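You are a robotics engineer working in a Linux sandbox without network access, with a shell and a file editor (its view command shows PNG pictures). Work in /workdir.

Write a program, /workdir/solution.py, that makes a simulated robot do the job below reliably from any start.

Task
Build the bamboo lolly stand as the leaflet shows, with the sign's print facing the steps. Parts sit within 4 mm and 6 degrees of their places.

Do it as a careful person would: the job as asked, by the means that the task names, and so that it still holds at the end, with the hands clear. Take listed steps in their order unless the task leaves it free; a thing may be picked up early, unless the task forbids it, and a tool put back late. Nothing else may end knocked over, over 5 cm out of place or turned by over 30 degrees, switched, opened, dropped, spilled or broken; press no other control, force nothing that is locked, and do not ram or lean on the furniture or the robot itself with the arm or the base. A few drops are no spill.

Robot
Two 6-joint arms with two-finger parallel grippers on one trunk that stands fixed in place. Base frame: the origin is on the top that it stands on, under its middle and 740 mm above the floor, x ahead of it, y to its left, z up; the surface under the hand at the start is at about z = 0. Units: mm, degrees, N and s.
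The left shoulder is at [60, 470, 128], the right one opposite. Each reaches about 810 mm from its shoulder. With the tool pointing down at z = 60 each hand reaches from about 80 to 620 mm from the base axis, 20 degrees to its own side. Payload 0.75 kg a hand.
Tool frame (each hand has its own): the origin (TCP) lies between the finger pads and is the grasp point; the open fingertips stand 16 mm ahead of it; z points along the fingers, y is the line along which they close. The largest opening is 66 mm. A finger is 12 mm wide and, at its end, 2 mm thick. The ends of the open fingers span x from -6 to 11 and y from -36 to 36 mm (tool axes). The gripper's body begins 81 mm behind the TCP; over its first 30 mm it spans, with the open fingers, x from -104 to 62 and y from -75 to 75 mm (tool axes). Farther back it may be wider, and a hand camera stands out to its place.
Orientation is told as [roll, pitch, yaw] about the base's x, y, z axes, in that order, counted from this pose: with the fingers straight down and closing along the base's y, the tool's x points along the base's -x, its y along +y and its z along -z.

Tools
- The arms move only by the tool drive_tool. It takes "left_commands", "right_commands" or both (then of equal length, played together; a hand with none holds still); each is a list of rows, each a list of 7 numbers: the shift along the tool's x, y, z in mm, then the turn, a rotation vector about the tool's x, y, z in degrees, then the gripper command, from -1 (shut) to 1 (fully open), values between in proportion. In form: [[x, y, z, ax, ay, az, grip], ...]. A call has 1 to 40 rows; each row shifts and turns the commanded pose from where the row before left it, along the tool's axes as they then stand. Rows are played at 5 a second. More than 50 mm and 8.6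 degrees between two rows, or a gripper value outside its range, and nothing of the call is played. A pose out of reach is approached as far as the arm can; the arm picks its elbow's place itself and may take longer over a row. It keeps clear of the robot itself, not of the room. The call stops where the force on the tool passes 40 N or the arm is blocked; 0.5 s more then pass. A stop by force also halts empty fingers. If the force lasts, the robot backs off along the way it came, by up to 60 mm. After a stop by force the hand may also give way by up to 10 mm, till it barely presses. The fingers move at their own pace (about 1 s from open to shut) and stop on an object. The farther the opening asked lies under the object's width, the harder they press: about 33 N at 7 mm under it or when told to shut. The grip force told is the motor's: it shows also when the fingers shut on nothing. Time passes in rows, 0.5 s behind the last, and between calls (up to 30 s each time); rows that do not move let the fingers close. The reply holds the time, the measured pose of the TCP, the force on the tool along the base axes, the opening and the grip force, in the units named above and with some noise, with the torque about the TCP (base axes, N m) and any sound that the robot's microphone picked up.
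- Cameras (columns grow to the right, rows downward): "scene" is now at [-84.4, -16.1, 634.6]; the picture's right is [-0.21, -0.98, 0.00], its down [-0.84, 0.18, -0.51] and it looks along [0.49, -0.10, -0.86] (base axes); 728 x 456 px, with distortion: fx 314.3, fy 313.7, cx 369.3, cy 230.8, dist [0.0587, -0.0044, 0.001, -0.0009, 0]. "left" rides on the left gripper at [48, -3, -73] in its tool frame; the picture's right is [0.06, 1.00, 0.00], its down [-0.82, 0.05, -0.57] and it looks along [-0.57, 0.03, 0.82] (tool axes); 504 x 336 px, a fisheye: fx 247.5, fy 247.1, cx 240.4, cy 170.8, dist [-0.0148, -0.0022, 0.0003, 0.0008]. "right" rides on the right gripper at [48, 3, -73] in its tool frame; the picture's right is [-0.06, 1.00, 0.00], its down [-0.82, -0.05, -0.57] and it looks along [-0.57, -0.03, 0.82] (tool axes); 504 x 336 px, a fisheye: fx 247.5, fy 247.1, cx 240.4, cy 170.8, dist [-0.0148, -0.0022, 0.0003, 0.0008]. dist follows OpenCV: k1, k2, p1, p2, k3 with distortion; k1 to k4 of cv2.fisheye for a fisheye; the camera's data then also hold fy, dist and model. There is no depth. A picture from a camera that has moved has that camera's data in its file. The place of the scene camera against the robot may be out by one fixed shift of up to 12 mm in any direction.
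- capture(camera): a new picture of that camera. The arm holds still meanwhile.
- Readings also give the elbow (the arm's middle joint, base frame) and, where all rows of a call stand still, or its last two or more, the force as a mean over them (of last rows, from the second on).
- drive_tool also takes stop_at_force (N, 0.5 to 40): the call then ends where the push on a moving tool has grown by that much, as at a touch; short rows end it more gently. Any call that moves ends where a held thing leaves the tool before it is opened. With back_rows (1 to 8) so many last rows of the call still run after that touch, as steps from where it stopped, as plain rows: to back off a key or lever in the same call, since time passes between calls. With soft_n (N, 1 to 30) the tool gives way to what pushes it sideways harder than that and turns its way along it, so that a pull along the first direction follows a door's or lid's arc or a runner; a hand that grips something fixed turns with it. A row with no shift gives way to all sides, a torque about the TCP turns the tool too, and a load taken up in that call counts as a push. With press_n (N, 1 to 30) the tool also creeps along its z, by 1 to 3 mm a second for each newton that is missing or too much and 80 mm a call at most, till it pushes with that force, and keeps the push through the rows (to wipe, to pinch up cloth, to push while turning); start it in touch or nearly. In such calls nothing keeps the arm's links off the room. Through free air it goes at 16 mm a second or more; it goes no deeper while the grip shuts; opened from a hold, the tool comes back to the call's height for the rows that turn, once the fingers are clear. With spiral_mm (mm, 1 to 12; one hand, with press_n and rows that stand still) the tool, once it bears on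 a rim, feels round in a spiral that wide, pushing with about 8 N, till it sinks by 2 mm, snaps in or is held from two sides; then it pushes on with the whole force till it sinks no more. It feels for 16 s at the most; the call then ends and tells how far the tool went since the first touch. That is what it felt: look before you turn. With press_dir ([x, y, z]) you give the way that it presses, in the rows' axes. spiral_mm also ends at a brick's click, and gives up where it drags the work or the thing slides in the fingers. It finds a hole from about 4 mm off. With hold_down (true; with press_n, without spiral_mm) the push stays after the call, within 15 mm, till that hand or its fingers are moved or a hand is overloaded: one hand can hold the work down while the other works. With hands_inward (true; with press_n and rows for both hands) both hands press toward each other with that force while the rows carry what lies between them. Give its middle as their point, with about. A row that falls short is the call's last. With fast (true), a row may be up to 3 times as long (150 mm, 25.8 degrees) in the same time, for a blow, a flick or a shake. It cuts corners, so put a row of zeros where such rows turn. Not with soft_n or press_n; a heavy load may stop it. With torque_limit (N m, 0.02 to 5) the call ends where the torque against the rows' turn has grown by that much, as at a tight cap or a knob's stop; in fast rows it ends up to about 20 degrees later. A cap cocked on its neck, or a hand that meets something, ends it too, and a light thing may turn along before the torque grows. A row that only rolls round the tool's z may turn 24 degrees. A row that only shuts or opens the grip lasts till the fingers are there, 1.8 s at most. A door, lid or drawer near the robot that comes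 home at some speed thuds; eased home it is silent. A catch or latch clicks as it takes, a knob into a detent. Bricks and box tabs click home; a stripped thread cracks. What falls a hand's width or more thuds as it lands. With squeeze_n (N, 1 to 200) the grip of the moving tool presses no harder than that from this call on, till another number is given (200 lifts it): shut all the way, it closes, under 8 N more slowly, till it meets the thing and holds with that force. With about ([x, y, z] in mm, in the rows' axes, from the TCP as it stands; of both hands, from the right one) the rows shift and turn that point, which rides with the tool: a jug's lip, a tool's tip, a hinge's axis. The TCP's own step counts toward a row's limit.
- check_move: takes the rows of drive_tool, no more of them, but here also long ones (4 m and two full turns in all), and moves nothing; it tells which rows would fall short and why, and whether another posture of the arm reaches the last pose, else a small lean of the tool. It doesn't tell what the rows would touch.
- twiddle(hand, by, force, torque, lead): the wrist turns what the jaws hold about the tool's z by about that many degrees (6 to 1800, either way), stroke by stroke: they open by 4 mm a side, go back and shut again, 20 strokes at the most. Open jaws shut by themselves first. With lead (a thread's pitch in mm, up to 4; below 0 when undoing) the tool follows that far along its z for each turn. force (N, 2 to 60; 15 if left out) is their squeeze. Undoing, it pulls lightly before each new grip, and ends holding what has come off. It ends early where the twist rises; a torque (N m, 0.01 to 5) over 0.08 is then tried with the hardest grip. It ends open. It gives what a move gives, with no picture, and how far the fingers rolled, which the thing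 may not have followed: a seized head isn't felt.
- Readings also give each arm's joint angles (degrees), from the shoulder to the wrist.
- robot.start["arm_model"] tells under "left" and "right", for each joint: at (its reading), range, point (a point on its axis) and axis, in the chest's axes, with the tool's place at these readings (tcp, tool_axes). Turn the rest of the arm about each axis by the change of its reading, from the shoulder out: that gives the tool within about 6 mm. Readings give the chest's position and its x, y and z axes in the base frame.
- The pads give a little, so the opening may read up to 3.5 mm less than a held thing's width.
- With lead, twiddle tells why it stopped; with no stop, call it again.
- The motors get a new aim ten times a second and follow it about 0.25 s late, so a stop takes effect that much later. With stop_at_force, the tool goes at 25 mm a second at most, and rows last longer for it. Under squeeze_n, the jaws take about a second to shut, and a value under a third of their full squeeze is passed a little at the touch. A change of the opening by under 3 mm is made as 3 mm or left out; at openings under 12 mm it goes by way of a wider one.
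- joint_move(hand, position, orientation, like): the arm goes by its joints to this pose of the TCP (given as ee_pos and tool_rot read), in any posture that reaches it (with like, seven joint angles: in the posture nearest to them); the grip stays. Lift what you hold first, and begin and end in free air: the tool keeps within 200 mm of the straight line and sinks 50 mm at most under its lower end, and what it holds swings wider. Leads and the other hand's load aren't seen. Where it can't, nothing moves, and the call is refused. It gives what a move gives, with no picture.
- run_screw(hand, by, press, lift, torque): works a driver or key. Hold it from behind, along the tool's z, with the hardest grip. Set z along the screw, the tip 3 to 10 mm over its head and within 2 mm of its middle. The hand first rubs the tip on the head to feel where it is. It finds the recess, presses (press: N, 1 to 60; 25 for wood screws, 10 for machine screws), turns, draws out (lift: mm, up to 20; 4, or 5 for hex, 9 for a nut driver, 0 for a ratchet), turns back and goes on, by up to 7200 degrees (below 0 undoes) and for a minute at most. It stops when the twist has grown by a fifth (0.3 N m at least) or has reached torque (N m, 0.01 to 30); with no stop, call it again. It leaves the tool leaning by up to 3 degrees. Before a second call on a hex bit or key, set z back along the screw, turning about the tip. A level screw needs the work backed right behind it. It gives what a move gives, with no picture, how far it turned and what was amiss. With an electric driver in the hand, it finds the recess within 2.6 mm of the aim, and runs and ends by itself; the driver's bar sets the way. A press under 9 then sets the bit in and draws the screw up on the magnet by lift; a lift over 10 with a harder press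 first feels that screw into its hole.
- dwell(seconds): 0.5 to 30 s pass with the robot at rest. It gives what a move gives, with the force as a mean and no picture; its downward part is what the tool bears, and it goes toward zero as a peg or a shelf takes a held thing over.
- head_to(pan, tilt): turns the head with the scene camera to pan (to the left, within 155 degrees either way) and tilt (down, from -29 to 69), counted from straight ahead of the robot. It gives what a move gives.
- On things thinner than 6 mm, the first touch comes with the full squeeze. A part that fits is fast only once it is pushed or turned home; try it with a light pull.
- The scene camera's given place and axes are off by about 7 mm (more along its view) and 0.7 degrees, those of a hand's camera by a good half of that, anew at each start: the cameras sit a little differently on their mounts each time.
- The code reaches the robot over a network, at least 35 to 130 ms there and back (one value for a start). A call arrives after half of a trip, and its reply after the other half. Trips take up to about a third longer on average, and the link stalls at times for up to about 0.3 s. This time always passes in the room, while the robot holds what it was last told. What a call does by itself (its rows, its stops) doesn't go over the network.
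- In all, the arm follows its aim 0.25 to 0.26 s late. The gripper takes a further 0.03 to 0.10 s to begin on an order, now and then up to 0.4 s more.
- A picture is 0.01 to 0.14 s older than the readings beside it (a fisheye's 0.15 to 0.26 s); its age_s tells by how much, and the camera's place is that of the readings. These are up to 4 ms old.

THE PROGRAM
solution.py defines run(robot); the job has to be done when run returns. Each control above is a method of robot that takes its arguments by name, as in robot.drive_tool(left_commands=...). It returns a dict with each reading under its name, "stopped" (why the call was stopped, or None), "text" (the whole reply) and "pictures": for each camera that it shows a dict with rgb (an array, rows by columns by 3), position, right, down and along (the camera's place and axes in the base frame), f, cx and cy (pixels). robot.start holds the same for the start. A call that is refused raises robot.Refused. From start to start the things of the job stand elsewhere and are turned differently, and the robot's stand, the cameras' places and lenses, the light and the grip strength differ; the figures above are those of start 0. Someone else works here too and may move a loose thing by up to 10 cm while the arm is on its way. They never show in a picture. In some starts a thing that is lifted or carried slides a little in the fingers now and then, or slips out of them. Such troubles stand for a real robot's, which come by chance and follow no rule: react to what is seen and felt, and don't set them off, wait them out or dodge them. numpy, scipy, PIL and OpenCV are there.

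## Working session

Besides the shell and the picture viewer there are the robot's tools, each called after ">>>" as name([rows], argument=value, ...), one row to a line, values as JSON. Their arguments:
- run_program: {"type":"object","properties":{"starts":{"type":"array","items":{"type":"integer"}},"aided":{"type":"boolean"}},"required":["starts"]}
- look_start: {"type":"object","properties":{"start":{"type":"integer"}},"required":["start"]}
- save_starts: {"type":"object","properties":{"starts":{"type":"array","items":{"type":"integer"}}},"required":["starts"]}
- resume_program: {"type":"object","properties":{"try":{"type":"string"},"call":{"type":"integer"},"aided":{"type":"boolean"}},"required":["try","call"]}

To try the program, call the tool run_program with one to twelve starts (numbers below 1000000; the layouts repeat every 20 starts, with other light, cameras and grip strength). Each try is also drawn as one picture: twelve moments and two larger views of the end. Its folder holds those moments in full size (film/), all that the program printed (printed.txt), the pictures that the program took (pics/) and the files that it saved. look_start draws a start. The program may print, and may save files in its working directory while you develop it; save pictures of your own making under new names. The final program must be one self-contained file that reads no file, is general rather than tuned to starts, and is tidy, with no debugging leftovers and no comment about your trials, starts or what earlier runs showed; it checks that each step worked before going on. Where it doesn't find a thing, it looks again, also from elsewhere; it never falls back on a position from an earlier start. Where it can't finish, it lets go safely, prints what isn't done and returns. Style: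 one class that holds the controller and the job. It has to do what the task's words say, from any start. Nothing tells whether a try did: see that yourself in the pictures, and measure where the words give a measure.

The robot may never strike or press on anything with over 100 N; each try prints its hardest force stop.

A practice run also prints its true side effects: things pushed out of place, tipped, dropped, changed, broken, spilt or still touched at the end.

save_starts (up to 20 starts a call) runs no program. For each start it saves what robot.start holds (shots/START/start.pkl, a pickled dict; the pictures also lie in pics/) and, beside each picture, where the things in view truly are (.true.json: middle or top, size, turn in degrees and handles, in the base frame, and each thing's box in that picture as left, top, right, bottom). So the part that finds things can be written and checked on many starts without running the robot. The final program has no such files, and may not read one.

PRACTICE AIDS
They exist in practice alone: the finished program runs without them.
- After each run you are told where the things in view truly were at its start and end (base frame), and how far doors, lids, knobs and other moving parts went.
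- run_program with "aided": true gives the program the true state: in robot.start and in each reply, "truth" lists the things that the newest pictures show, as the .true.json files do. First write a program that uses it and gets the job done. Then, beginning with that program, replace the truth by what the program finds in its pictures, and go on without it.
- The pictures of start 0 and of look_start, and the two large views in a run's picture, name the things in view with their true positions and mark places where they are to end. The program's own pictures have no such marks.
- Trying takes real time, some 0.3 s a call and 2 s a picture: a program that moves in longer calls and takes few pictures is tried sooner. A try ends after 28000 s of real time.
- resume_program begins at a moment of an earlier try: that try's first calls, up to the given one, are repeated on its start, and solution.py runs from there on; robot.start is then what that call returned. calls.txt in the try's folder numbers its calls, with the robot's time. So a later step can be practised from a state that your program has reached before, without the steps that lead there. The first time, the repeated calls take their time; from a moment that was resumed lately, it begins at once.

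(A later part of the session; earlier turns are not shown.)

```bash
cd /workdir && cat src/a_head.py src/b_state.py
```

```text
"""Builds the bamboo lolly stand: sides, rails, poles and sign go onto the base in the leaflet's order.

Models of the things are fitted to the edges in the pictures of all three cameras. One Kalman filter
holds the places of the things and the errors of the arms and the cameras. Each part is picked up,
passed to the other hand if need be, and put in while the free hand watches.

Lengths are in mm, angles in radians, poses are 4 x 4 matrices.
"""
from itertools import islice
from types import SimpleNamespace as Record

import cv2
import numpy as np
from scipy.linalg import block_diag
from scipy.ndimage import gaussian_filter1d
from scipy.spatial.transform import Rotation

DEG = np.pi / 180
X, Y, Z = range(3)

# Materials. The first five have a colour: log(r / g), log(b / g) and log brightness, against the table's.
TABLE, WOOD, BLUE, CANE, DARK, HOLE, ROBOT, PAPER, ROOM = range(9)
COLOUR = np.array([[0, 0, 0], [.45, -.22, -.55], [-.33, .1, -.6], [.17, -.7, -.1], [.03, -.05, -1.6]])
COLOUR_SPREAD = np.array([[.05, .06, .35], [.16, .12, .45], [.12, .1, .5], [.09, .3, .5], [.07, .09, .4]])

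# The stand.
BASE_TOP = 24
SIDE_X, SIDE_Y, SIDE_FLOOR = 85, -18.4, 8
STEP_LENGTH, STEP_HEIGHTS, TENON = 37.63, (40, 65, 90), 13.5
POLE_X, POLE_Y, POLE_FLOOR, POLE_LENGTH = 100, 64, 8, 150
PEG = 13


def shift(x=0., y=0., z=0.):
    pose = np.eye(4)
    pose[:3, 3] = x, y, z
    return pose


def turn(axis, angle):
    pose = np.eye(4)
    i, j = (axis + 1) % 3, (axis + 2) % 3
    pose[i, i] = pose[j, j] = np.cos(angle)
    pose[j, i] = np.sin(angle)
    pose[i, j] = -pose[j, i]
    return pose


def inverse(pose):
    back = np.eye(4)
    back[:3, :3] = pose[:3, :3].T
    back[:3, 3] = -pose[:3, 3] @ pose[:3, :3]
    return back


def motion(vector):
    """The pose of a shift followed by a rotation vector."""
    pose = shift(*vector[:3])
    pose[:3, :3] = cv2.Rodrigues(np.array(vector[3:], float))[0]
    return pose


def vector_of(pose):
    return np.r_[pose[:3, 3], Rotation.from_matrix(pose[:3, :3]).as_rotvec()]


def carry(pose, points):
    return points @ pose[:3, :3].T + pose[:3, 3]


def adjoint(pose):
    """Turns a small motion in the pose's own axes into one about the world's origin."""
    x, y, z = pose[:3, 3]
    result = np.zeros((6, 6))
    result[:3, :3] = result[3:, 3:] = pose[:3, :3]
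    result[:3, 3:] = np.array([[0, -z, y], [z, 0, -x], [-y, x, 0]]) @ pose[:3, :3]
    return result


def unit(vectors):
    return vectors / (np.linalg.norm(vectors, axis=-1, keepdims=True) + 1e-12)


def spread(across, up, tilt, yaw):
    """Standard deviations of a pose, from mm and degrees."""
    return np.array([across, across, up, tilt * DEG, tilt * DEG, yaw * DEG])


PLAY = spread(.7, .7, .2, .2)  # what no calibration explains of a hand's pose
CRANK = np.arctan2(59.55, 300)  # the elbow's offset from the upper arm
RIM = np.cos(57 * DEG)  # the lenses show nothing farther from their axes
FITS = .45  # the share of its edges that a picture has to show of a thing
SAG, SAG_RATE = np.array([[0, -.3, 0, -.04, -.04, 0], [0, -.213, -.17, -.5, -.22, 0]]) * DEG  # the rates are per N m
FRICTION, FRICTION_RATE = np.array([[.08, .5, .05, .06, .1, .1], [0, .117, .15, 0, 0, 0]]) * DEG
GAZES = (0, 58), (14, 50), (-14, 50)  # the head's pan and tilt, in degrees
ROUNDS = 14  # how often the job is taken up again after trouble
OPEN = 66
STAND_OFF = 55  # how far a hand stays back from a grasp before and after it


def rectangle(x0, x1, y0, y1, radius=0):
    corners = np.array([[x1 - radius, y1 - radius], [x0 + radius, y1 - radius],
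                        [x0 + radius, y0 + radius], [x1 - radius, y0 + radius]], float)
    if not radius:
        return corners
    angles = (90 * np.arange(4)[:, None] + np.linspace(0, 90, 4)) * DEG
    return (corners[:, None] + radius * np.dstack([np.cos(angles), np.sin(angles)])).reshape(-1, 2)


def oblong(x, y, length, width, radius=0):
    return rectangle(x - length / 2, x + length / 2, y - width / 2, y + width / 2, radius)


def circle(x, y, radius, count=20):
    angles = np.arange(count) * 2 * np.pi / count
    return np.c_[x + radius * np.cos(angles), y + radius * np.sin(angles)]


def prism(material, foot, z0, z1, head=None, pose=np.eye(4)):
    """A convex solid between two outlines. Each edge has its two ends and the normals of its two faces."""
    head = foot if head is None else head
    count = len(foot)
    low = carry(pose, np.c_[foot, np.full(count, z0)])
    high = carry(pose, np.c_[head, np.full(count, z1)])
    up = np.tile(pose[:3, 2], (count, 1))
    sides = unit(np.cross(np.roll(low, -1, 0) - low, high - low))
    normals = np.vstack([sides, up[:1], -up[:1]])
    planes = np.c_[normals, (normals * np.vstack([low, high[:1], low[:1]])).sum(1)]
    edges = [np.stack([high, np.roll(high, -1, 0), sides, up], 1)]
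    if material != HOLE:
        edges += [np.stack([low, np.roll(low, -1, 0), sides, -up], 1),
                  np.stack([low, high, sides, np.roll(sides, 1, 0)], 1)]
    corners = np.vstack([low, high])
    middle = (corners.min(0) + corners.max(0)) / 2
    solid = Record(material=material, planes=planes, edges=np.concatenate(edges), corners=corners,
                   middle=middle, radius=np.linalg.norm(corners - middle, axis=1).max())
    (x0, y0), (x1, y1) = foot.min(0), foot.max(0)
    solid.hull = solid if count == 4 else prism(material, rectangle(x0, x1, y0, y1), z0, z1, pose=pose)
    return solid


def opening(outline, z, pose=np.eye(4)):
    """A hole, as the dark patch that it makes in a face."""
    return prism(HOLE, outline, z - 1, z + .02, pose=pose)


def shape(*solids):
    """Solids that move as one, with the planes and points that serve to keep clear of them."""
    hulls = [solid.hull for solid in solids if solid.material != HOLE]
    points = np.vstack([np.linspace(a, b, int(np.linalg.norm(b - a) / 9) + 2)
                        for hull in hulls for a, b in hull.edges[:, :2]])
    points = np.unique(points.round(1), axis=0)
    middle = (points.min(0) + points.max(0)) / 2
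    return Record(solids=solids, corners=np.vstack([hull.corners for hull in hulls]), edges=np.concatenate([solid.edges for solid in solids]),
                  planes=np.stack([hull.planes for hull in hulls]), points=points,
                  middle=middle, radius=np.linalg.norm(points - middle, axis=1).max())


def side_solids():
    for step, height in enumerate(STEP_HEIGHTS):
        y = (step - 1) * STEP_LENGTH
        tenon = oblong(0, y, 11.7, 11.7)
        yield prism(CANE, oblong(0, y, 11.7, STEP_LENGTH), 0, height - .2)
        yield prism(CANE, tenon, height - .3, height + 9.4)
        yield prism(CANE, tenon, height + 9.4, height + TENON - .2, oblong(0, y, 7, 7))


def rail_solids():
    yield prism(CANE, oblong(0, 0, 230, 32, 5), 0, 8.6)
    for face in np.eye(4), shift(z=8.6) @ turn(X, np.pi):
        yield from (opening(oblong(x, 0, 13.2, 13.2), 8.6, face) for x in (-SIDE_X, SIDE_X))
        yield from (opening(oblong(x, 0, 11.3, 3.1), 8.6, face) for x in (-52, 0, 52))


def box(material, x0, x1, y0, y1, z0, z1):
    return prism(material, rectangle(x0, x1, y0, y1), z0, z1)


LEAFLET_FACE = turn(X, 62 * DEG)
SHAPES = {
    'base': shape(prism(WOOD, oblong(0, 0, 260, 170, 8), 0, BASE_TOP),
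                  *[opening(oblong(s * SIDE_X, SIDE_Y, 12.9, 114.15), BASE_TOP) for s in (-1, 1)],
                  *[opening(circle(s * POLE_X, POLE_Y, 9.55), BASE_TOP) for s in (-1, 1)]),
    'pole board': shape(prism(BLUE, oblong(0, 0, 250, 220, 8), 0, 16)),
    'rail board': shape(box(BLUE, -130, 130, -115, 115, 0, 6.5), box(BLUE, -116.5, 116.5, 83, 107.5, 6, 24),
                        *[box(BLUE, x - 5, x + 5, -107, 59.8, 6, 18) for x in (-60, 60)]),
    'leaflet': shape(prism(PAPER, rectangle(-210, 210, 0, 300), -60, 0, pose=LEAFLET_FACE)),
    'side': shape(*side_solids()),
    'rail': shape(*rail_solids()),
    'pole': shape(prism(CANE, circle(0, 0, 8.9), 0, POLE_LENGTH - .3), opening(circle(0, 0, 5.2, 12), POLE_LENGTH - .3)),
    'sign': shape(box(CANE, -115, 115, -5.8, 5.8, 0, 59),
                  *[prism(CANE, circle(x, 0, 4, 12), -PEG, 0) for x in (-POLE_X, POLE_X)]),
    'fingertip': shape(prism(DARK, rectangle(-10.1, 15.2, 1.9, 12.9), -14, 16, rectangle(-1.2, 8.65, -.1, 1.9))),
    'finger': shape(prism(ROBOT, rectangle(-28, 31, 5, 30), -48, -14, rectangle(-12, 16, 1.9, 14.5)),
                    box(ROBOT, -27, 30, 5, 31, -79, -48)),
    'gripper': shape(box(ROBOT, -32, 32, -76, 76, -103, -79), box(ROBOT, 32, 62, -12, 12, -95, -72),
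                     box(ROBOT, -117, -35, -32, 32, -137, -96), box(ROBOT, -42, 32, -36, 36, -140, -100),
                     box(ROBOT, -50, 50, -50, 50, -225, -137)),
    'forearm': shape(box(ROBOT, -30, 325, -36, 36, -36, 36)),
    'upper arm': shape(box(ROBOT, -40, 90, -48, 48, 0, 330)),
    'arm foot': shape(prism(ROBOT, circle(0, 0, 105, 8), -128, -95), box(ROBOT, -62, 62, -62, 62, -95, 30)),
    'post': shape(prism(ROBOT, rectangle(-45, 45, -45, 45), 0, 420, rectangle(-150, -60, -45, 45))),
}

# Where the parts wait on their boards.
KIT = [('side', 'pole board', shift(x, -35.1, 5)) for x in (50, -50)] + \
      [('rail', 'rail board', shift(0, y, 18)) for y in (-88, -26, 36)] + \
      [('pole', 'pole board', shift(x, 72, 5)) for x in (50, -50)] + \
      [('sign', 'rail board', shift(0, 95.5, 24))]

# The leaflet's pictures and the white between them: middle, width and height.
LEAFLET_PICTURES = ((-148, 193, 44, 20), (-50, 180, 46, 16), (50, 190, 46, 36), (148, 180, 46, 22),
                    (-150, 40, 40, 20), (-20, 55, 56, 42), (126, 68, 120, 76))
LEAFLET_BLANKS = (-100, 143, 180, 8), (100, 135, 180, 20), (-95, 80, 14, 80), (47, 80, 8, 80), (0, 275, 380, 16)


def grasps(width, points, leans, pose=np.eye(4), cost=0., backs=(0,)):
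    """Grasps that come down the z of a pose and close along its y, leaning about it, with the hand either way round.

    Each point comes with a cost of its own. Backs tell how far the hand stays short of it, to spare what lies below.
    """
    return [Record(pose=shift(*point) @ pose @ turn(Y, lean * DEG) @ turn(X, np.pi) @ turn(Z, roll) @ shift(-back / 4, 0, -back),
                   width=width, cost=cost + extra + (lean / 70) ** 2 + (back / 8) ** 2)
            for *point, extra in points for lean in leans for roll in (0, np.pi) for back in backs]


def flat_grasps(width, points, pose):
    """Grasps with the very fingertips, for a part that lies on one face or the other."""
    return [grasp for face in (0, np.pi) for grasp in grasps(width, points, LEANS[2:-2], pose @ turn(Y, face), 1, (8, 11, 13))]


# For each kind of part: how deep it goes in, how far off it may be before that, the turns that leave it alike,
# the ways in which it may rest, and its grasps.
LEANS = range(-60, 61, 15)
HALF_TURN = turn(Z, np.pi)
OVER = shift(z=8.6) @ turn(X, np.pi)
PARTS = {
    'side': Record(
        depth=BASE_TOP - SIDE_FLOOR, leeway=1.2, alike=[np.eye(4)], rests=[turn(Y, angle * DEG) for angle in (0, 90, -90)],
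        grasps=grasps(11.7, [(0, 8, 52, 0), (0, 37, 70, .3), (0, -6, 52, .3), (0, 40, 52, .5)], LEANS, turn(Z, np.pi / 2))
        + grasps(11.7, [(0, -30, 22, .2), (0, 36, 30, 0)], range(-105, 106, 30), turn(Z, np.pi / 2) @ turn(Y, np.pi), 1)
        + flat_grasps(STEP_LENGTH, [(0, STEP_LENGTH, 83, 0)], turn(Y, np.pi / 2))
        + flat_grasps(53.3, [(0, -STEP_LENGTH, 26.6, 0)], turn(X, np.pi / 2) @ turn(Y, np.pi / 2))),
    'rail': Record(
        depth=TENON, leeway=1.5, rests=[np.eye(4), turn(X, np.pi / 2)],
        alike=[half @ over for half in (np.eye(4), HALF_TURN) for over in (np.eye(4), OVER)],
        grasps=grasps(32, [(x, 0, 4.3, (x / 40) ** 2) for x in (0, -25, 25, -50, 50)], LEANS, cost=-.4, backs=(5, 9.5, 13.5))
        + grasps(8.6, [(x, -3, 4.3, abs(x) / 50) for x in (0, -50, 50)], LEANS[::2], turn(X, np.pi / 2), 1.5)),
    'pole': Record(
        depth=BASE_TOP - POLE_FLOOR, leeway=1.2, alike=[turn(Z, angle * DEG) for angle in range(0, 360, 20)],
        rests=[np.eye(4), turn(Y, np.pi / 2)],
        grasps=grasps(17.8, [(0, 0, 135, .4), (0, 0, 110, 0), (0, 0, 80, .1), (0, 0, 40, .6)], range(15, 121, 15), backs=(0, 9.5))),
    'sign': Record(
        depth=PEG, leeway=1, alike=[np.eye(4)], rests=[turn(X, angle * DEG) for angle in (0, 90, -90, 180)],
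        grasps=grasps(11.6, [(x, 0, 40, (x / 45) ** 2) for x in (0, -30, 30, -60, 60)], LEANS)
        + grasps(11.6, [(x, 0, 20, abs(x) / 50) for x in (0, -50, 50)], LEANS[::2], turn(Y, np.pi), 1)
        + flat_grasps(59, [(x, 0, 29.5, abs(x) / 50) for x in (0, -45, 45)], turn(X, np.pi / 2))),
}


def project(lens, points):
    """Pixels of points in a camera's axes."""
    x, y, z = np.moveaxis(points, -1, 0)
    k = lens['dist']
    if lens['model'] == 'fisheye':
        radius = np.hypot(x, y) + 1e-9
        angle = np.arctan2(radius, z)
        a2 = np.minimum(angle ** 2, 2.5)
        scale = angle * (1 + a2 * (k[0] + a2 * (k[1] + a2 * (k[2] + a2 * k[3])))) / radius
        u, v = x * scale, y * scale
    else:
        x, y = x / np.maximum(z, 1), y / np.maximum(z, 1)
        r2 = np.minimum(x * x + y * y, 4)
        scale = 1 + r2 * (k[0] + r2 * (k[1] + r2 * k[4]))
        u = x * scale + 2 * k[2] * x * y + k[3] * (r2 + 2 * x * x)
        v = y * scale + k[2] * (r2 + 2 * y * y) + 2 * k[3] * x * y
    return np.stack([lens['f'] * u + lens['cx'], lens['fy'] * v + lens['cy']], -1)


def sight_lines(lens, pixels):
    """Unit directions of pixels in a camera's axes."""
    flat = (pixels - [lens['cx'], lens['cy']]) / [lens['f'], lens['fy']]
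    k = lens['dist']
    if lens['model'] != 'fisheye':
        flat = cv2.undistortPoints(flat[:, None], np.eye(3), np.array(k, float))[:, 0]
        return unit(np.c_[flat, np.ones(len(flat))])
    angle = seen = np.linalg.norm(flat, axis=1)
    for _ in range(4):
        a2 = np.minimum(angle ** 2, 2.5)
        angle = seen / (1 + a2 * (k[0] + a2 * (k[1] + a2 * (k[2] + a2 * k[3]))))
    return np.c_[unit(flat) * np.sin(angle)[:, None], np.cos(angle)]


def sample(image, pixels):
    """Values of an image of up to four channels at a two-dimensional array of pixels."""
    return cv2.remap(image, pixels.astype(np.float32), None, cv2.INTER_LINEAR)


def cast(bodies, camera, lines):
    """What sight lines meet first: distance, material, normal and the number of the body."""
    slope = lines @ camera[2, :3]
    distance = np.where(slope < -.01, -camera[2, 3] / np.minimum(slope, -.01), 1e5)
    ground = carry(camera, lines * distance[:, None])
    material = np.where((abs(ground[:, X] - 300) < 350) & (abs(ground[:, Y]) < 620), TABLE, ROOM)
    normal = np.tile([0, 0, 1.], (len(lines), 1))
    number = np.full(len(lines), -1)

    def passing(ball, origin, directions):
        offset = ball.middle - origin
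        room = offset @ offset - ball.radius ** 2
        return np.flatnonzero(directions @ offset > (np.sqrt(room) if room > 0 else -np.inf))

    for index, (kind, pose) in enumerate(bodies):
        local = inverse(pose) @ camera
        origin, directions = local[:3, 3], lines @ local[:3, :3].T
        near = passing(SHAPES[kind], origin, directions)
        for solid in SHAPES[kind].solids if len(near) else ():
            rays = near[passing(solid, origin, directions[near])]
            rate = directions[rays] @ solid.planes[:, :3].T + 1e-12
            meets = (solid.planes[:, 3] - solid.planes[:, :3] @ origin) / rate
            entries = np.where(rate < 0, meets, -1e9)
            entry = entries.max(1)
            hit = (entry < np.where(rate > 0, meets, 1e9).min(1)) & (entry > 0) & (entry < distance[rays])
            rays = rays[hit]
            distance[rays], material[rays], number[rays] = entry[hit], solid.material, index
            normal[rays] = solid.planes[entries[hit].argmax(1), :3] @ pose[:3, :3].T
    return distance, material, normal, number


def clearance(movers, obstacles, enough):
    """The least gap between two lists of (kind, pose), as far as it is less than enough."""
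    def gap(target, points):
        return (target.planes[..., :3] @ points.T - target.planes[..., 3:]).max(1).min()

    least = enough
    middles = np.array([middle_of(*obstacle) for obstacle in obstacles]).reshape(-1, 3)
    radii = np.array([SHAPES[kind].radius for kind, _ in obstacles])
    for kind, pose in movers:
        one = SHAPES[kind]
        for index in np.flatnonzero(np.linalg.norm(middles - middle_of(kind, pose), axis=1) < radii + one.radius + least):
            other_kind, other_pose = obstacles[index]
            other, relative = SHAPES[other_kind], inverse(other_pose) @ pose
            own_foot = (kind, other_kind) == ('upper arm', 'arm foot')
            if not own_foot and gap(other, carry(relative, one.middle[None])) < one.radius + least:
                least = min(least, gap(other, carry(relative, one.points)), gap(one, carry(inverse(relative), other.points)))
    return least


def lowest(bodies):
    return min(carry(pose, SHAPES[kind].corners)[:, Z].min() for kind, pose in bodies)


def middle_of(kind, pose):
    return carry(pose, SHAPES[kind].middle)


def between(start, end, share):
    """A pose on the straight way from one pose to another."""
    return start @ motion(vector_of(inverse(start) @ end) * share)


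def aimed(eye, target, roll):
    """The pose of a camera that looks at a point."""
    along = unit(target - eye)
    right = unit(np.cross(along, [0, 0, 1]))
    pose = shift(*eye)
    pose[:3, :3] = np.c_[right, np.cross(along, right), along]
    return pose @ turn(Z, roll)


def only(record, keep):
    """The chosen rows of a record of arrays."""
    return Record(**{name: rows[keep] for name, rows in vars(record).items()})


class StandBuilder:
    """The controller and the job."""

    def __init__(self, robot):
        self.robot = robot
        self.random = np.random.default_rng(0)
        self.error = np.zeros(0)
        self.covariance = np.zeros((0, 0))
        self.head = self.add_frame(None, np.eye(4), spread(9, 10, .8, .8))
        self.arms = [self.add_arm(name) for name in ('left', 'right')]
        self.gaze = None
        self.things = []
        self.carriers = {kind: self.add_thing(kind) for kind in ('base', 'pole board', 'rail board', 'leaflet')}
        self.base = self.carriers['base']
        self.parts = [self.add_thing(kind, self.carriers[board], pose, spread(.5, .3, .3, .3)) for kind, board, pose in KIT]
        self.note(robot.start)

    # ---- What is known: a tree of frames, each with six errors in one Kalman filter ----

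    def add_frame(self, parent, local, deviations, **more):
        count = len(self.error)
        self.error = np.r_[self.error, np.zeros(6)]
        self.covariance = block_diag(self.covariance, np.diag(np.square(deviations)))
        return Record(rows=slice(count, count + 6), parent=parent, local=local, **more)

    def add_arm(self, name):
        start = self.robot.start
        model = start['arm_model'][name]
        _, shoulder, _, elbow, _, wrist, _ = np.array(model['point'])
        arm = Record(name=name, shoulder=shoulder + start['chest position'], upper=np.linalg.norm(elbow - shoulder),
                     fore=np.linalg.norm(wrist - elbow), hand=np.linalg.norm(model['tcp'] - wrist),
                     limits=np.delete(model['range'], 2, 0) * DEG, joints=None, aim=None, opening=OPEN,
                     bias=np.zeros(6), part=None, lens=start['pictures'][name])
        arm.mount = self.add_frame(None, shift(*arm.shoulder), spread(3, 2, .1, .1))
        arm.links = self.add_frame(arm.mount, None, np.array([1.5, 1.2, 1.2, 2.5, 2.5, 2.5]) * DEG, arm=arm)
        arm.tool = self.add_frame(arm.links, np.eye(4), PLAY)
        eye = inverse(self.read_pose(start, name)) @ self.camera_pose(arm.lens)
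        arm.eye = self.add_frame(arm.tool, eye, spread(3, 8, .4, .4))
        return arm

    def add_thing(self, kind, parent=None, local=shift(z=-2000), deviations=np.zeros(6)):
        thing = self.add_frame(parent, local, deviations, kind=kind, lost=parent is None, fits=[], place=None, done=False)
        self.things.append(thing)
        return thing

    def locate(self, frame):
        """The pose of a frame, and how it moves with the filter's errors."""
        if frame is None:
            return np.eye(4), np.zeros((6, len(self.error)))
        pose, jacobian = self.locate(frame.parent)
        if frame.local is None:
            tool, axes, pivots, _ = self.forward(frame.arm, frame.arm.joints + self.error[frame.rows])
            jacobian[:, frame.rows] = adjoint(pose) @ np.c_[np.cross(pivots, axes), axes].T
            return pose @ tool, jacobian
        pose = pose @ self.local(frame)
        jacobian[:, frame.rows] = adjoint(pose)
        return pose, jacobian

    def local(self, frame):
        return frame.local @ motion(self.error[frame.rows])

    def pose(self, frame):
        return self.locate(frame)[0]

    def loosen(self, frame, deviations, keep=1.):
        """Adds doubt to a frame, and keeps only a share of what was learnt about it."""
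        rows = frame.rows
        self.error[rows] *= keep
        self.covariance[rows] *= keep
        self.covariance[:, rows] *= keep
        self.covariance[rows, rows] += np.diag(np.square(deviations))

    def put(self, thing, parent, local, deviations):
        """Starts a thing afresh at a pose in a parent's axes."""
        thing.parent, thing.local, thing.lost = parent, local, False
        self.loosen(thing, deviations, keep=0)

    def attach(self, thing, parent):
        """Lets a thing move with another parent from now on."""
        pose, jacobian = self.locate(thing)
        parent_pose, parent_jacobian = self.locate(parent)
        change = np.eye(len(self.error))
        change[thing.rows] = adjoint(inverse(pose)) @ (jacobian - parent_jacobian)
        self.covariance = change @ self.covariance @ change.T
        self.error[thing.rows] = 0
        thing.parent, thing.local = parent, inverse(parent_pose) @ pose

    # ---- Kinematics ----

    @staticmethod
    def read_pose(reply, name):
        pose = shift(*reply[name + '_ee_pos'])
        pose[:3, :3] = Rotation.from_euler('xyz', reply[name + '_tool_rot'], degrees=True).as_matrix()
        return pose @ turn(Y, np.pi)

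    @staticmethod
    def camera_pose(picture):
        pose = shift(*picture['position'])
        pose[:3, :3] = Rotation.from_matrix(np.c_[picture['right'], picture['down'], picture['along']]).as_matrix()
        return pose

    @staticmethod
    def forward(arm, joints):
        """Seen from the shoulder: the tool, the joints' axes and pivots, and the two long links."""
        waist = turn(Z, joints[0])
        upper = waist @ turn(Y, joints[1])
        elbow = upper @ shift(arm.upper * np.sin(CRANK), 0, arm.upper * np.cos(CRANK))
        fore = elbow @ turn(Y, joints[2] - np.pi / 2) @ turn(X, joints[3])
        wrist = fore @ shift(arm.fore) @ turn(Y, joints[4])
        tool = wrist @ shift(arm.hand) @ turn(X, joints[5]) @ turn(Y, np.pi / 2)
        links = (waist, Z), (upper, Y), (elbow, Y), (fore, X), (wrist, Y), (wrist, X)
        return (tool, np.array([link[:3, axis] for link, axis in links]),
                np.array([link[:3, 3] for link, _ in links]), (upper, fore))

    @staticmethod
    def backward(arm, tool):
        """The joints for a tool pose seen from the shoulder; out of reach, those of the stretched arm."""
        wrist = tool[:3, 3] - arm.hand * tool[:3, Z]
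        reach = np.linalg.norm(wrist)
        rise, waist = np.arcsin(wrist[Z] / reach), np.arctan2(wrist[Y], wrist[X])
        at_shoulder, at_wrist = (np.arccos(np.clip((a * a + reach * reach - b * b) / (2 * a * reach), -1, 1))
                                 for a, b in ((arm.upper, arm.fore), (arm.fore, arm.upper)))
        shoulder, dip = np.pi / 2 - rise - at_shoulder - CRANK, at_wrist - rise
        hand = turn(Y, -dip) @ turn(Z, -waist) @ tool @ turn(Y, -np.pi / 2)
        return np.array([waist, shoulder, dip - shoulder + np.pi / 2, np.arctan2(hand[1, 0], -hand[2, 0]),
                         np.arccos(np.clip(hand[0, 0], -1, 1)), np.arctan2(hand[0, 1], hand[0, 2])])

    def joints_for(self, arm, tool):
        """The joint readings at which the tool truly has this pose."""
        wanted = inverse(self.local(arm.mount)) @ tool @ inverse(self.local(arm.tool))
        return self.backward(arm, wanted) - self.error[arm.links.rows]

    def arm_bodies(self, arm, joints=None, width=None):
        """The arm as a list of (kind, pose), from the fingertips to the upper arm."""
        joints = arm.joints if joints is None else joints
        tool, _, _, links = self.forward(arm, joints + self.error[arm.links.rows])
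        mount = self.local(arm.mount)
        hand = self.hand_bodies(mount @ tool @ self.local(arm.tool), arm.width if width is None else width)
        return hand + [('forearm', mount @ links[1]), ('upper arm', mount @ links[0])]

    @staticmethod
    def hand_bodies(tool, width):
        jaws = [tool @ np.diag([1, side, 1, 1.]) @ shift(y=width / 2) for side in (1, -1)]
        return [(kind, jaw) for kind in ('fingertip', 'finger') for jaw in jaws] + [('gripper', tool)]

    def bodies(self, things):
        """These things and the robot's fixed parts, as a list of (kind, pose)."""
        fixed = [('post', np.eye(4))] + [('arm foot', shift(*arm.shoulder)) for arm in self.arms]
        return [(thing.kind, self.pose(thing)) for thing in things] + fixed

    def furniture(self, without=()):
        """What stands in the way. A lost base or board still counts where it was last seen."""
        return self.bodies(thing for thing in self.things if thing not in without and not (thing.lost and thing.kind in PARTS))

    def present(self):
        return [thing for thing in self.things if not self.missing(thing)]

    def holder(self, part):
        return next((arm for arm in self.arms if arm.part is part), None)

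    def missing(self, frame):
        return frame is not None and (getattr(frame, 'lost', False) or self.missing(frame.parent))

    def family(self, thing):
        """A thing and all that it carries."""
        return [thing] + [other for other in self.things if other.parent is thing and not other.lost]

    def note(self, reply):
        """Takes in the readings of a reply. The small play of a hand is learnt anew as the hand moves."""
        for arm in self.arms:
            joints = self.backward(arm, shift(*-arm.shoulder) @ self.read_pose(reply, arm.name))
            if arm.joints is not None:
                keep = np.exp(-abs(joints - arm.joints).sum() / (50 * DEG) - .02)
                self.loosen(arm.tool, PLAY * np.sqrt(1 - keep ** 2), keep)
            arm.joints, arm.width = joints, reply[arm.name + '_gripper_width']
            arm.angles = reply[arm.name + '_joint angles']
        for arm in self.arms:
            if arm.part and arm.width < 4:
                part, arm.part = arm.part, None
                self.attach(part, None)
                part.lost = True
                raise LookupError(f'the {part.kind} has slipped from the fingers')
```

```bash
cd /workdir && cat src/c_vision.py
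```

```text
    # ---- Vision ----

    def all_bodies(self):
        return self.bodies(self.present()) + [body for arm in self.arms for body in self.arm_bodies(arm)]

    def develop(self, picture, arm=None):
        """A picture with its white balance undone, and the chance of each material at each pixel."""
        if arm is None:
            self.head.local = self.camera_pose(picture)
        view = Record(lens=picture, arm=arm, frame=arm.eye if arm else self.head,
                      image=cv2.GaussianBlur(picture['rgb'].astype(np.float32), (0, 0), .7))
        red, green, blue = np.moveaxis(view.image + 4, -1, 0)
        tones = np.log(np.dstack([red / green, blue / green, (red + green + blue) / 3]))
        pixels = np.mgrid[5:red.shape[1]:8, 5:red.shape[0]:8].reshape(2, -1).T
        material = cast(self.all_bodies(), self.pose(view.frame), sight_lines(picture, pixels))[1]
        seen = tones[pixels[:, 1], pixels[:, 0]]
        usable = (material <= BLUE) & (seen[:, 2] > np.log(45))
        if usable.sum() < 30:
            usable, material = seen[:, 2] >= np.median(seen[:, 2]), np.full_like(material, TABLE)
        offsets = seen[usable] - COLOUR[material[usable]]
        white = np.median(offsets, 0)
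        for width in .15, .08, .05, .05:
            weights = np.exp(-.5 * (((offsets - white) / [width, width, 6 * width]) ** 2).sum(1)) + 1e-9
            weights *= np.where(material[usable] == TABLE, 3, 1)
            white = weights @ offsets / weights.sum()
        view.tones = tones - white.astype(np.float32)
        odds = np.dstack([np.exp(-.5 * (((view.tones - colour) / deviation) ** 2).sum(-1)) / deviation.prod()
                          for colour, deviation in zip(COLOUR.astype(np.float32), COLOUR_SPREAD.astype(np.float32))])
        view.chances = np.ascontiguousarray(odds[..., WOOD:] / (odds.sum(-1, keepdims=True) + .3))
        return view

    def outline(self, view, things):
        """Points on those edges of the things that should show clearly, with their normals in the picture.

        A normal points out of the thing or, at the rim of a hole and at a crease, to the brighter side.
        """
        bodies, camera, lens = self.all_bodies(), self.pose(view.frame), view.lens
        located = [(thing.kind, self.pose(thing), np.eye(4)) for thing in things if hasattr(thing, 'kind')]
        owners = list(range(len(located)))
        for number, thing in enumerate(things):
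            if not hasattr(thing, 'kind'):
                located += [(kind, self.pose(thing), jaw) for kind, jaw in self.hand_bodies(np.eye(4), view.arm.width)[:2]]
                owners += [number, number]
        found = []
        for owner, (kind, pose, offset) in zip(owners, located):
            local, edges = inverse(camera) @ pose @ offset, SHAPES[kind].edges
            facing = (edges[:, 2:] * (inverse(local)[:3, 3] - edges[:, :1])).sum(-1) > 0
            sharp = (edges[:, 2] * edges[:, 3]).sum(1) < .5
            edges = edges[(facing[:, 0] != facing[:, 1]) | (facing.all(1) & sharp)]
            track = project(lens, carry(local, np.linspace(edges[:, 0], edges[:, 1], 3)))
            counts = np.clip(np.linalg.norm(np.diff(track, axis=0), axis=2).sum(0) / 4 + .7, 0, 80).astype(int)
            shares = (np.arange(counts.sum()) - np.repeat(counts.cumsum() - counts, counts) + .5) / np.repeat(counts, counts)
            starts, ends = np.repeat(edges[:, 0], counts, 0), np.repeat(edges[:, 1], counts, 0)
            points = starts + (ends - starts) * shares[:, None]
            found.append((np.full(len(points), owner), carry(offset, points), carry(local, points),
                          carry(local, points + .05 * unit(ends - starts))))
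        owner, point, seen, ahead = map(np.concatenate, zip(*found))
        pixel = project(lens, seen)
        marks = Record(owner=owner, point=point, seen=seen, pixel=pixel,
                       normal=unit(project(lens, ahead) - pixel)[:, ::-1] * [-1, 1])
        size = np.array(lens['rgb'].shape[1::-1])
        marks = only(marks, (pixel > 4).all(1) & (pixel < size - 5).all(1) & (unit(seen)[:, Z] > RIM))
        if not len(marks.owner):
            return marks
        beside = [sight_lines(lens, marks.pixel + step * marks.normal) for step in (-2.4, -.4, .4, 2.4)]
        distance, material, normal, _ = cast(bodies, camera, np.vstack([unit(marks.seen)] + beside))
        distance, material, rise = (rows.reshape(5, -1) for rows in (distance, material, normal[:, Z]))
        depth = np.linalg.norm(marks.seen, axis=1)
        crease, rim = material[2] == material[3], (material[2:4] == HOLE).any(0)
        flat = (abs(rise[[1, 4]] - rise[2:4]) < .5) | np.isin(material[2:4], (DARK, BLUE))
        even = ((material[[1, 4]] == material[2:4]) & flat).all(0) & (material[1:] != ROBOT).all(0)
        shaded = (abs(rise[2] - rise[3]) > .6) & np.isin(material[2], (WOOD, CANE))
        own = np.array([SHAPES[getattr(thing, 'kind', 'fingertip')].solids[0].material for thing in things])[marks.owner]
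        flip = np.where(crease, rise[2] > rise[3], np.where(rim, material[3] == HOLE, material[3] == own))
        marks.normal[flip] *= -1
        marks.material, marks.darker = own, crease | rim
        marks.plain = np.where(crease | (np.isin(material[2:4], (DARK, PAPER)).any(0) & (own != DARK)), .35, 1)
        shows = (material[2:4] == own).any(0) & (distance[0] > depth - .6)
        return only(marks, shows & even & (shaded | ~crease))

    @staticmethod
    def profiles(view, marks, reach):
        """Along each mark's normal, in half pixels: how well an edge of the right sort lies there, and the slope."""
        steps = np.arange(-2 * reach - 5, 2 * reach + 6) / 2
        pixels = marks.pixel[:, None] + steps[:, None] * marks.normal[:, None]
        colours = sample(view.image, pixels)
        chance = sample(view.chances, pixels)[np.arange(len(pixels)), :, marks.material - WOOD]
        slope = np.linalg.norm(colours[:, 6:-4] - colours[:, 4:-6], axis=2)
        inside, outside = colours[:, :-10].sum(2), colours[:, 10:].sum(2)
        darkening = np.clip((outside - inside) / (outside + inside + 24) / .1, 0, 1) * chance[:, 10:] ** .5
        parting = np.maximum(chance[:, :-10] - chance[:, 10:], 0) ** .5
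        return np.where(marks.darker[:, None], darkening, parting) * slope / (slope + 3), slope

    def linearise(self, view, things, marks):
        """Where the marks now fall, and how they move along their normals with each thing and with the errors."""
        camera, camera_jacobian = self.locate(view.frame)
        located = [self.locate(thing) for thing in things]
        poses = np.array([pose for pose, _ in located])[marks.owner]
        world = np.einsum('nij,nj->ni', poses[:, :3, :3], marks.point) + poses[:, :3, 3]
        seen = carry(inverse(camera), world)
        pixel = project(view.lens, seen)
        gradient = ((project(view.lens, seen + .01 * np.eye(3)[:, None]) - pixel) * marks.normal).sum(2).T / .01
        gradient = gradient @ camera[:3, :3].T
        screws = np.c_[gradient, np.cross(world, gradient)]
        rates = np.zeros((len(world), len(self.error)))
        for number, (_, jacobian) in enumerate(located):
            rates[marks.owner == number] = screws[marks.owner == number] @ (jacobian - camera_jacobian)
        return pixel, screws, rates

    def align(self, view, things):
        """Searches along the most doubtful ways in which the picture may differ from what is expected."""
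        values, axes = np.linalg.eigh(self.covariance)
        root = axes * np.sqrt(np.maximum(values, 0))
        for share in 1, .5, .2:
            marks = self.outline(view, things)
            if len(marks.owner) < 15:
                return
            weights = np.bincount(marks.owner)[marks.owner] ** -.5
            rates = self.linearise(view, things, marks)[2] @ root * share
            doubt = np.linalg.norm(rates, axis=1)
            if np.percentile(doubt, 97) < 1.3:
                return
            modes = np.linalg.eigh(rates.T @ (rates * weights[:, None] ** 2))[1][:, -8:]
            reach = int(min(3 * doubt.max() + 4, 60))
            fits = self.profiles(view, marks, reach)[0]
            moves, rows = 2 * rates @ modes, np.arange(len(fits))
            mean, scatter = np.zeros(8), np.eye(8)
            for blur in np.geomspace(max(reach / 5, 2), 1.2, 7):
                soft = gaussian_filter1d(fits, 2 * blur, axis=1, mode='constant') * (1 + blur / 2)
                tries = np.vstack([mean, self.random.multivariate_normal(mean, scatter, 500)])
                columns = np.clip(tries @ moves.T + 2 * reach + .5, 0, 4 * reach).astype(int)
                scores = soft[rows, columns] @ weights / weights.sum() - .003 * (tries ** 2).sum(1)
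                best = tries[np.argsort(-scores)[:30]]
                mean, scatter = best[:10].mean(0), 1.2 * np.cov(best.T) + .002 * np.eye(8)
            self.error = self.error + root @ modes @ mean * share

    @staticmethod
    def trust(marks):
        """The weight of each mark. Marks of one thing share their errors, so many count no more than thirty."""
        marks.noise = np.hypot(.3, .15 * np.linalg.norm(marks.screws[:, :3], axis=1))
        return np.minimum(1, 30 / np.bincount(marks.owner)[marks.owner]) / marks.noise ** 2

    def refine(self, view, things, prior):
        """Draws the marks onto the nearest fitting edges. Gives the marks and the information gained."""
        for reach in 5, 3, 2:
            marks = self.outline(view, things)
            if len(marks.owner) < 8:
                return None, 0 * self.covariance
            fits, slope = self.profiles(view, marks, reach)
            steps = np.arange(1 - 2 * reach, 2 * reach) / 2
            before, middle, after = slope[:, :-2], slope[:, 1:-1], slope[:, 2:]
            fits = fits[:, 1:-1] * ((middle >= before) & (middle > after))
            best = np.arange(len(fits)), (fits * middle ** .3 * np.exp(-.8 * (steps / reach) ** 2)).argmax(1)
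            fine = (after - before)[best] / np.maximum(2 * middle - before - after, 1e-3)[best] / 4
            marks.fit = np.where(fits[best] > .25, fits[best], 0)
            marks.edge = marks.pixel + (steps[best[1]] + np.clip(fine, -.3, .3))[:, None] * marks.normal
            for round_ in range(3):
                pixel, marks.screws, rates = self.linearise(view, things, marks)
                marks.miss = ((pixel - marks.edge) * marks.normal).sum(1)
                weights = self.trust(marks) * marks.fit
                weights /= (1 + (marks.miss / np.maximum(1.5 * marks.noise, reach / (2 + round_))) ** 2) ** 2
                information = rates.T @ (rates * weights[:, None])
                pull = information @ (self.error - prior) - rates.T @ (weights * marks.miss)
                self.error = prior + self.covariance @ np.linalg.solve(
                    np.eye(len(prior)) + information @ self.covariance, pull)
        return marks, information

    @staticmethod
    def judge(count, marks):
        """For each thing the share of its marks that met an edge, with its worst direction in mind, and their number.

        Edges that are often faint are missed less. The verdict is None where too little shows.
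        """
        verdicts = []
        for number in range(count):
            own = only(marks, marks.owner == number) if marks else None
            if own is None or len(own.owner) < 14:
                verdicts.append(None)
                continue
            met = (own.fit > 0) & (abs(own.miss) < 2.5 * own.noise)
            counted, angles = np.where(met, 1, own.plain), np.arange(6) * np.pi / 6
            share, weights = met.sum() / counted.sum(), (own.normal @ [np.cos(angles), np.sin(angles)]) ** 4
            worst = ((met @ weights + 5 * share) / (counted @ weights + 5)).min()
            verdicts.append(((share + worst) / 2, counted.sum()))
        return verdicts

    def absorb(self, view, things):
        """Corrects the filter by a picture, leaving out things that don't fit it. Gives how well each one fits."""
        things = list(things) + ([view.arm.tool] if view.arm and view.arm.part is None else [])
        prior, verdicts = self.error.copy(), dict.fromkeys(map(id, things))
        while things:
            self.align(view, things)
            marks, information = self.refine(view, things, prior)
            shares = self.judge(len(things), marks)
            verdicts.update(zip(map(id, things), shares))
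            view.marks = marks
            fitting = [thing for thing, share in zip(things, shares) if share is None or share[0] > FITS]
            if len(fitting) == len(things):
                self.covariance = self.informed(information)
                break
            things, self.error = fitting, prior.copy()
        return verdicts

    def informed(self, information):
        covariance = np.linalg.solve(np.eye(len(self.error)) + self.covariance @ information, self.covariance)
        return (covariance + covariance.T) / 2

    def capture(self, eyes):
        """Pictures of the cameras on these arms, with the robot at rest; None stands for the head."""
        self.note(self.robot.dwell(seconds=.5))
        names = [arm.name if arm else 'scene' for arm in eyes]
        pictures = [self.robot.capture(camera=name)['pictures'][name] for name in names]
        return [self.develop(picture, arm) for picture, arm in zip(pictures, eyes)]

    def study(self, views, things):
        """Takes in pictures, and notes for each thing how well it fitted those that show it."""
        things = [thing for thing in things if thing.kind != 'leaflet']
        verdicts = [self.absorb(view, things) for view in views]
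        for thing in things:
            thing.fits = [each[id(thing)] for each in verdicts if each[id(thing)] is not None]

    def fit(self, thing):
        """How well a thing and its load fitted the last pictures; None if they show too little of it."""
        shares, counts = np.reshape([each for member in self.family(thing) for each in member.fits], (-1, 2)).T
        return shares @ counts / counts.sum() if counts.sum() > 28 else None

    def look(self, eyes, needed=()):
        """Looks with these cameras, and makes sure that the needed things are where they are thought to be."""
        views = self.capture(eyes)
        self.study(views, self.present())
        for thing in needed:
            self.follow(thing, views)
            if thing.lost:
                raise LookupError(f'the {thing.kind} is not where it was')
        return views

    def follow(self, thing, views):
        """A thing that fits badly is followed if it has shifted a little or slid in the fingers, and else counts as lost."""
        fit = self.fit(thing)
        if fit is None or fit > FITS + .22:
            return
        before = thing.parent, thing.local, self.error.copy(), self.covariance.copy()
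        if self.holder(thing):
            self.search(thing, views, self.guesses(thing, views))
        else:
            self.loosen(thing, spread(5, 5, 7, 7) if thing.kind in PARTS else spread(8, 0, 0, 4))
            self.study(views, self.family(thing))
        if thing.lost or (self.fit(thing) or 0) < max(FITS + .15, fit + .1):
            thing.parent, thing.local, self.error, self.covariance = before
            thing.lost = fit < FITS
```

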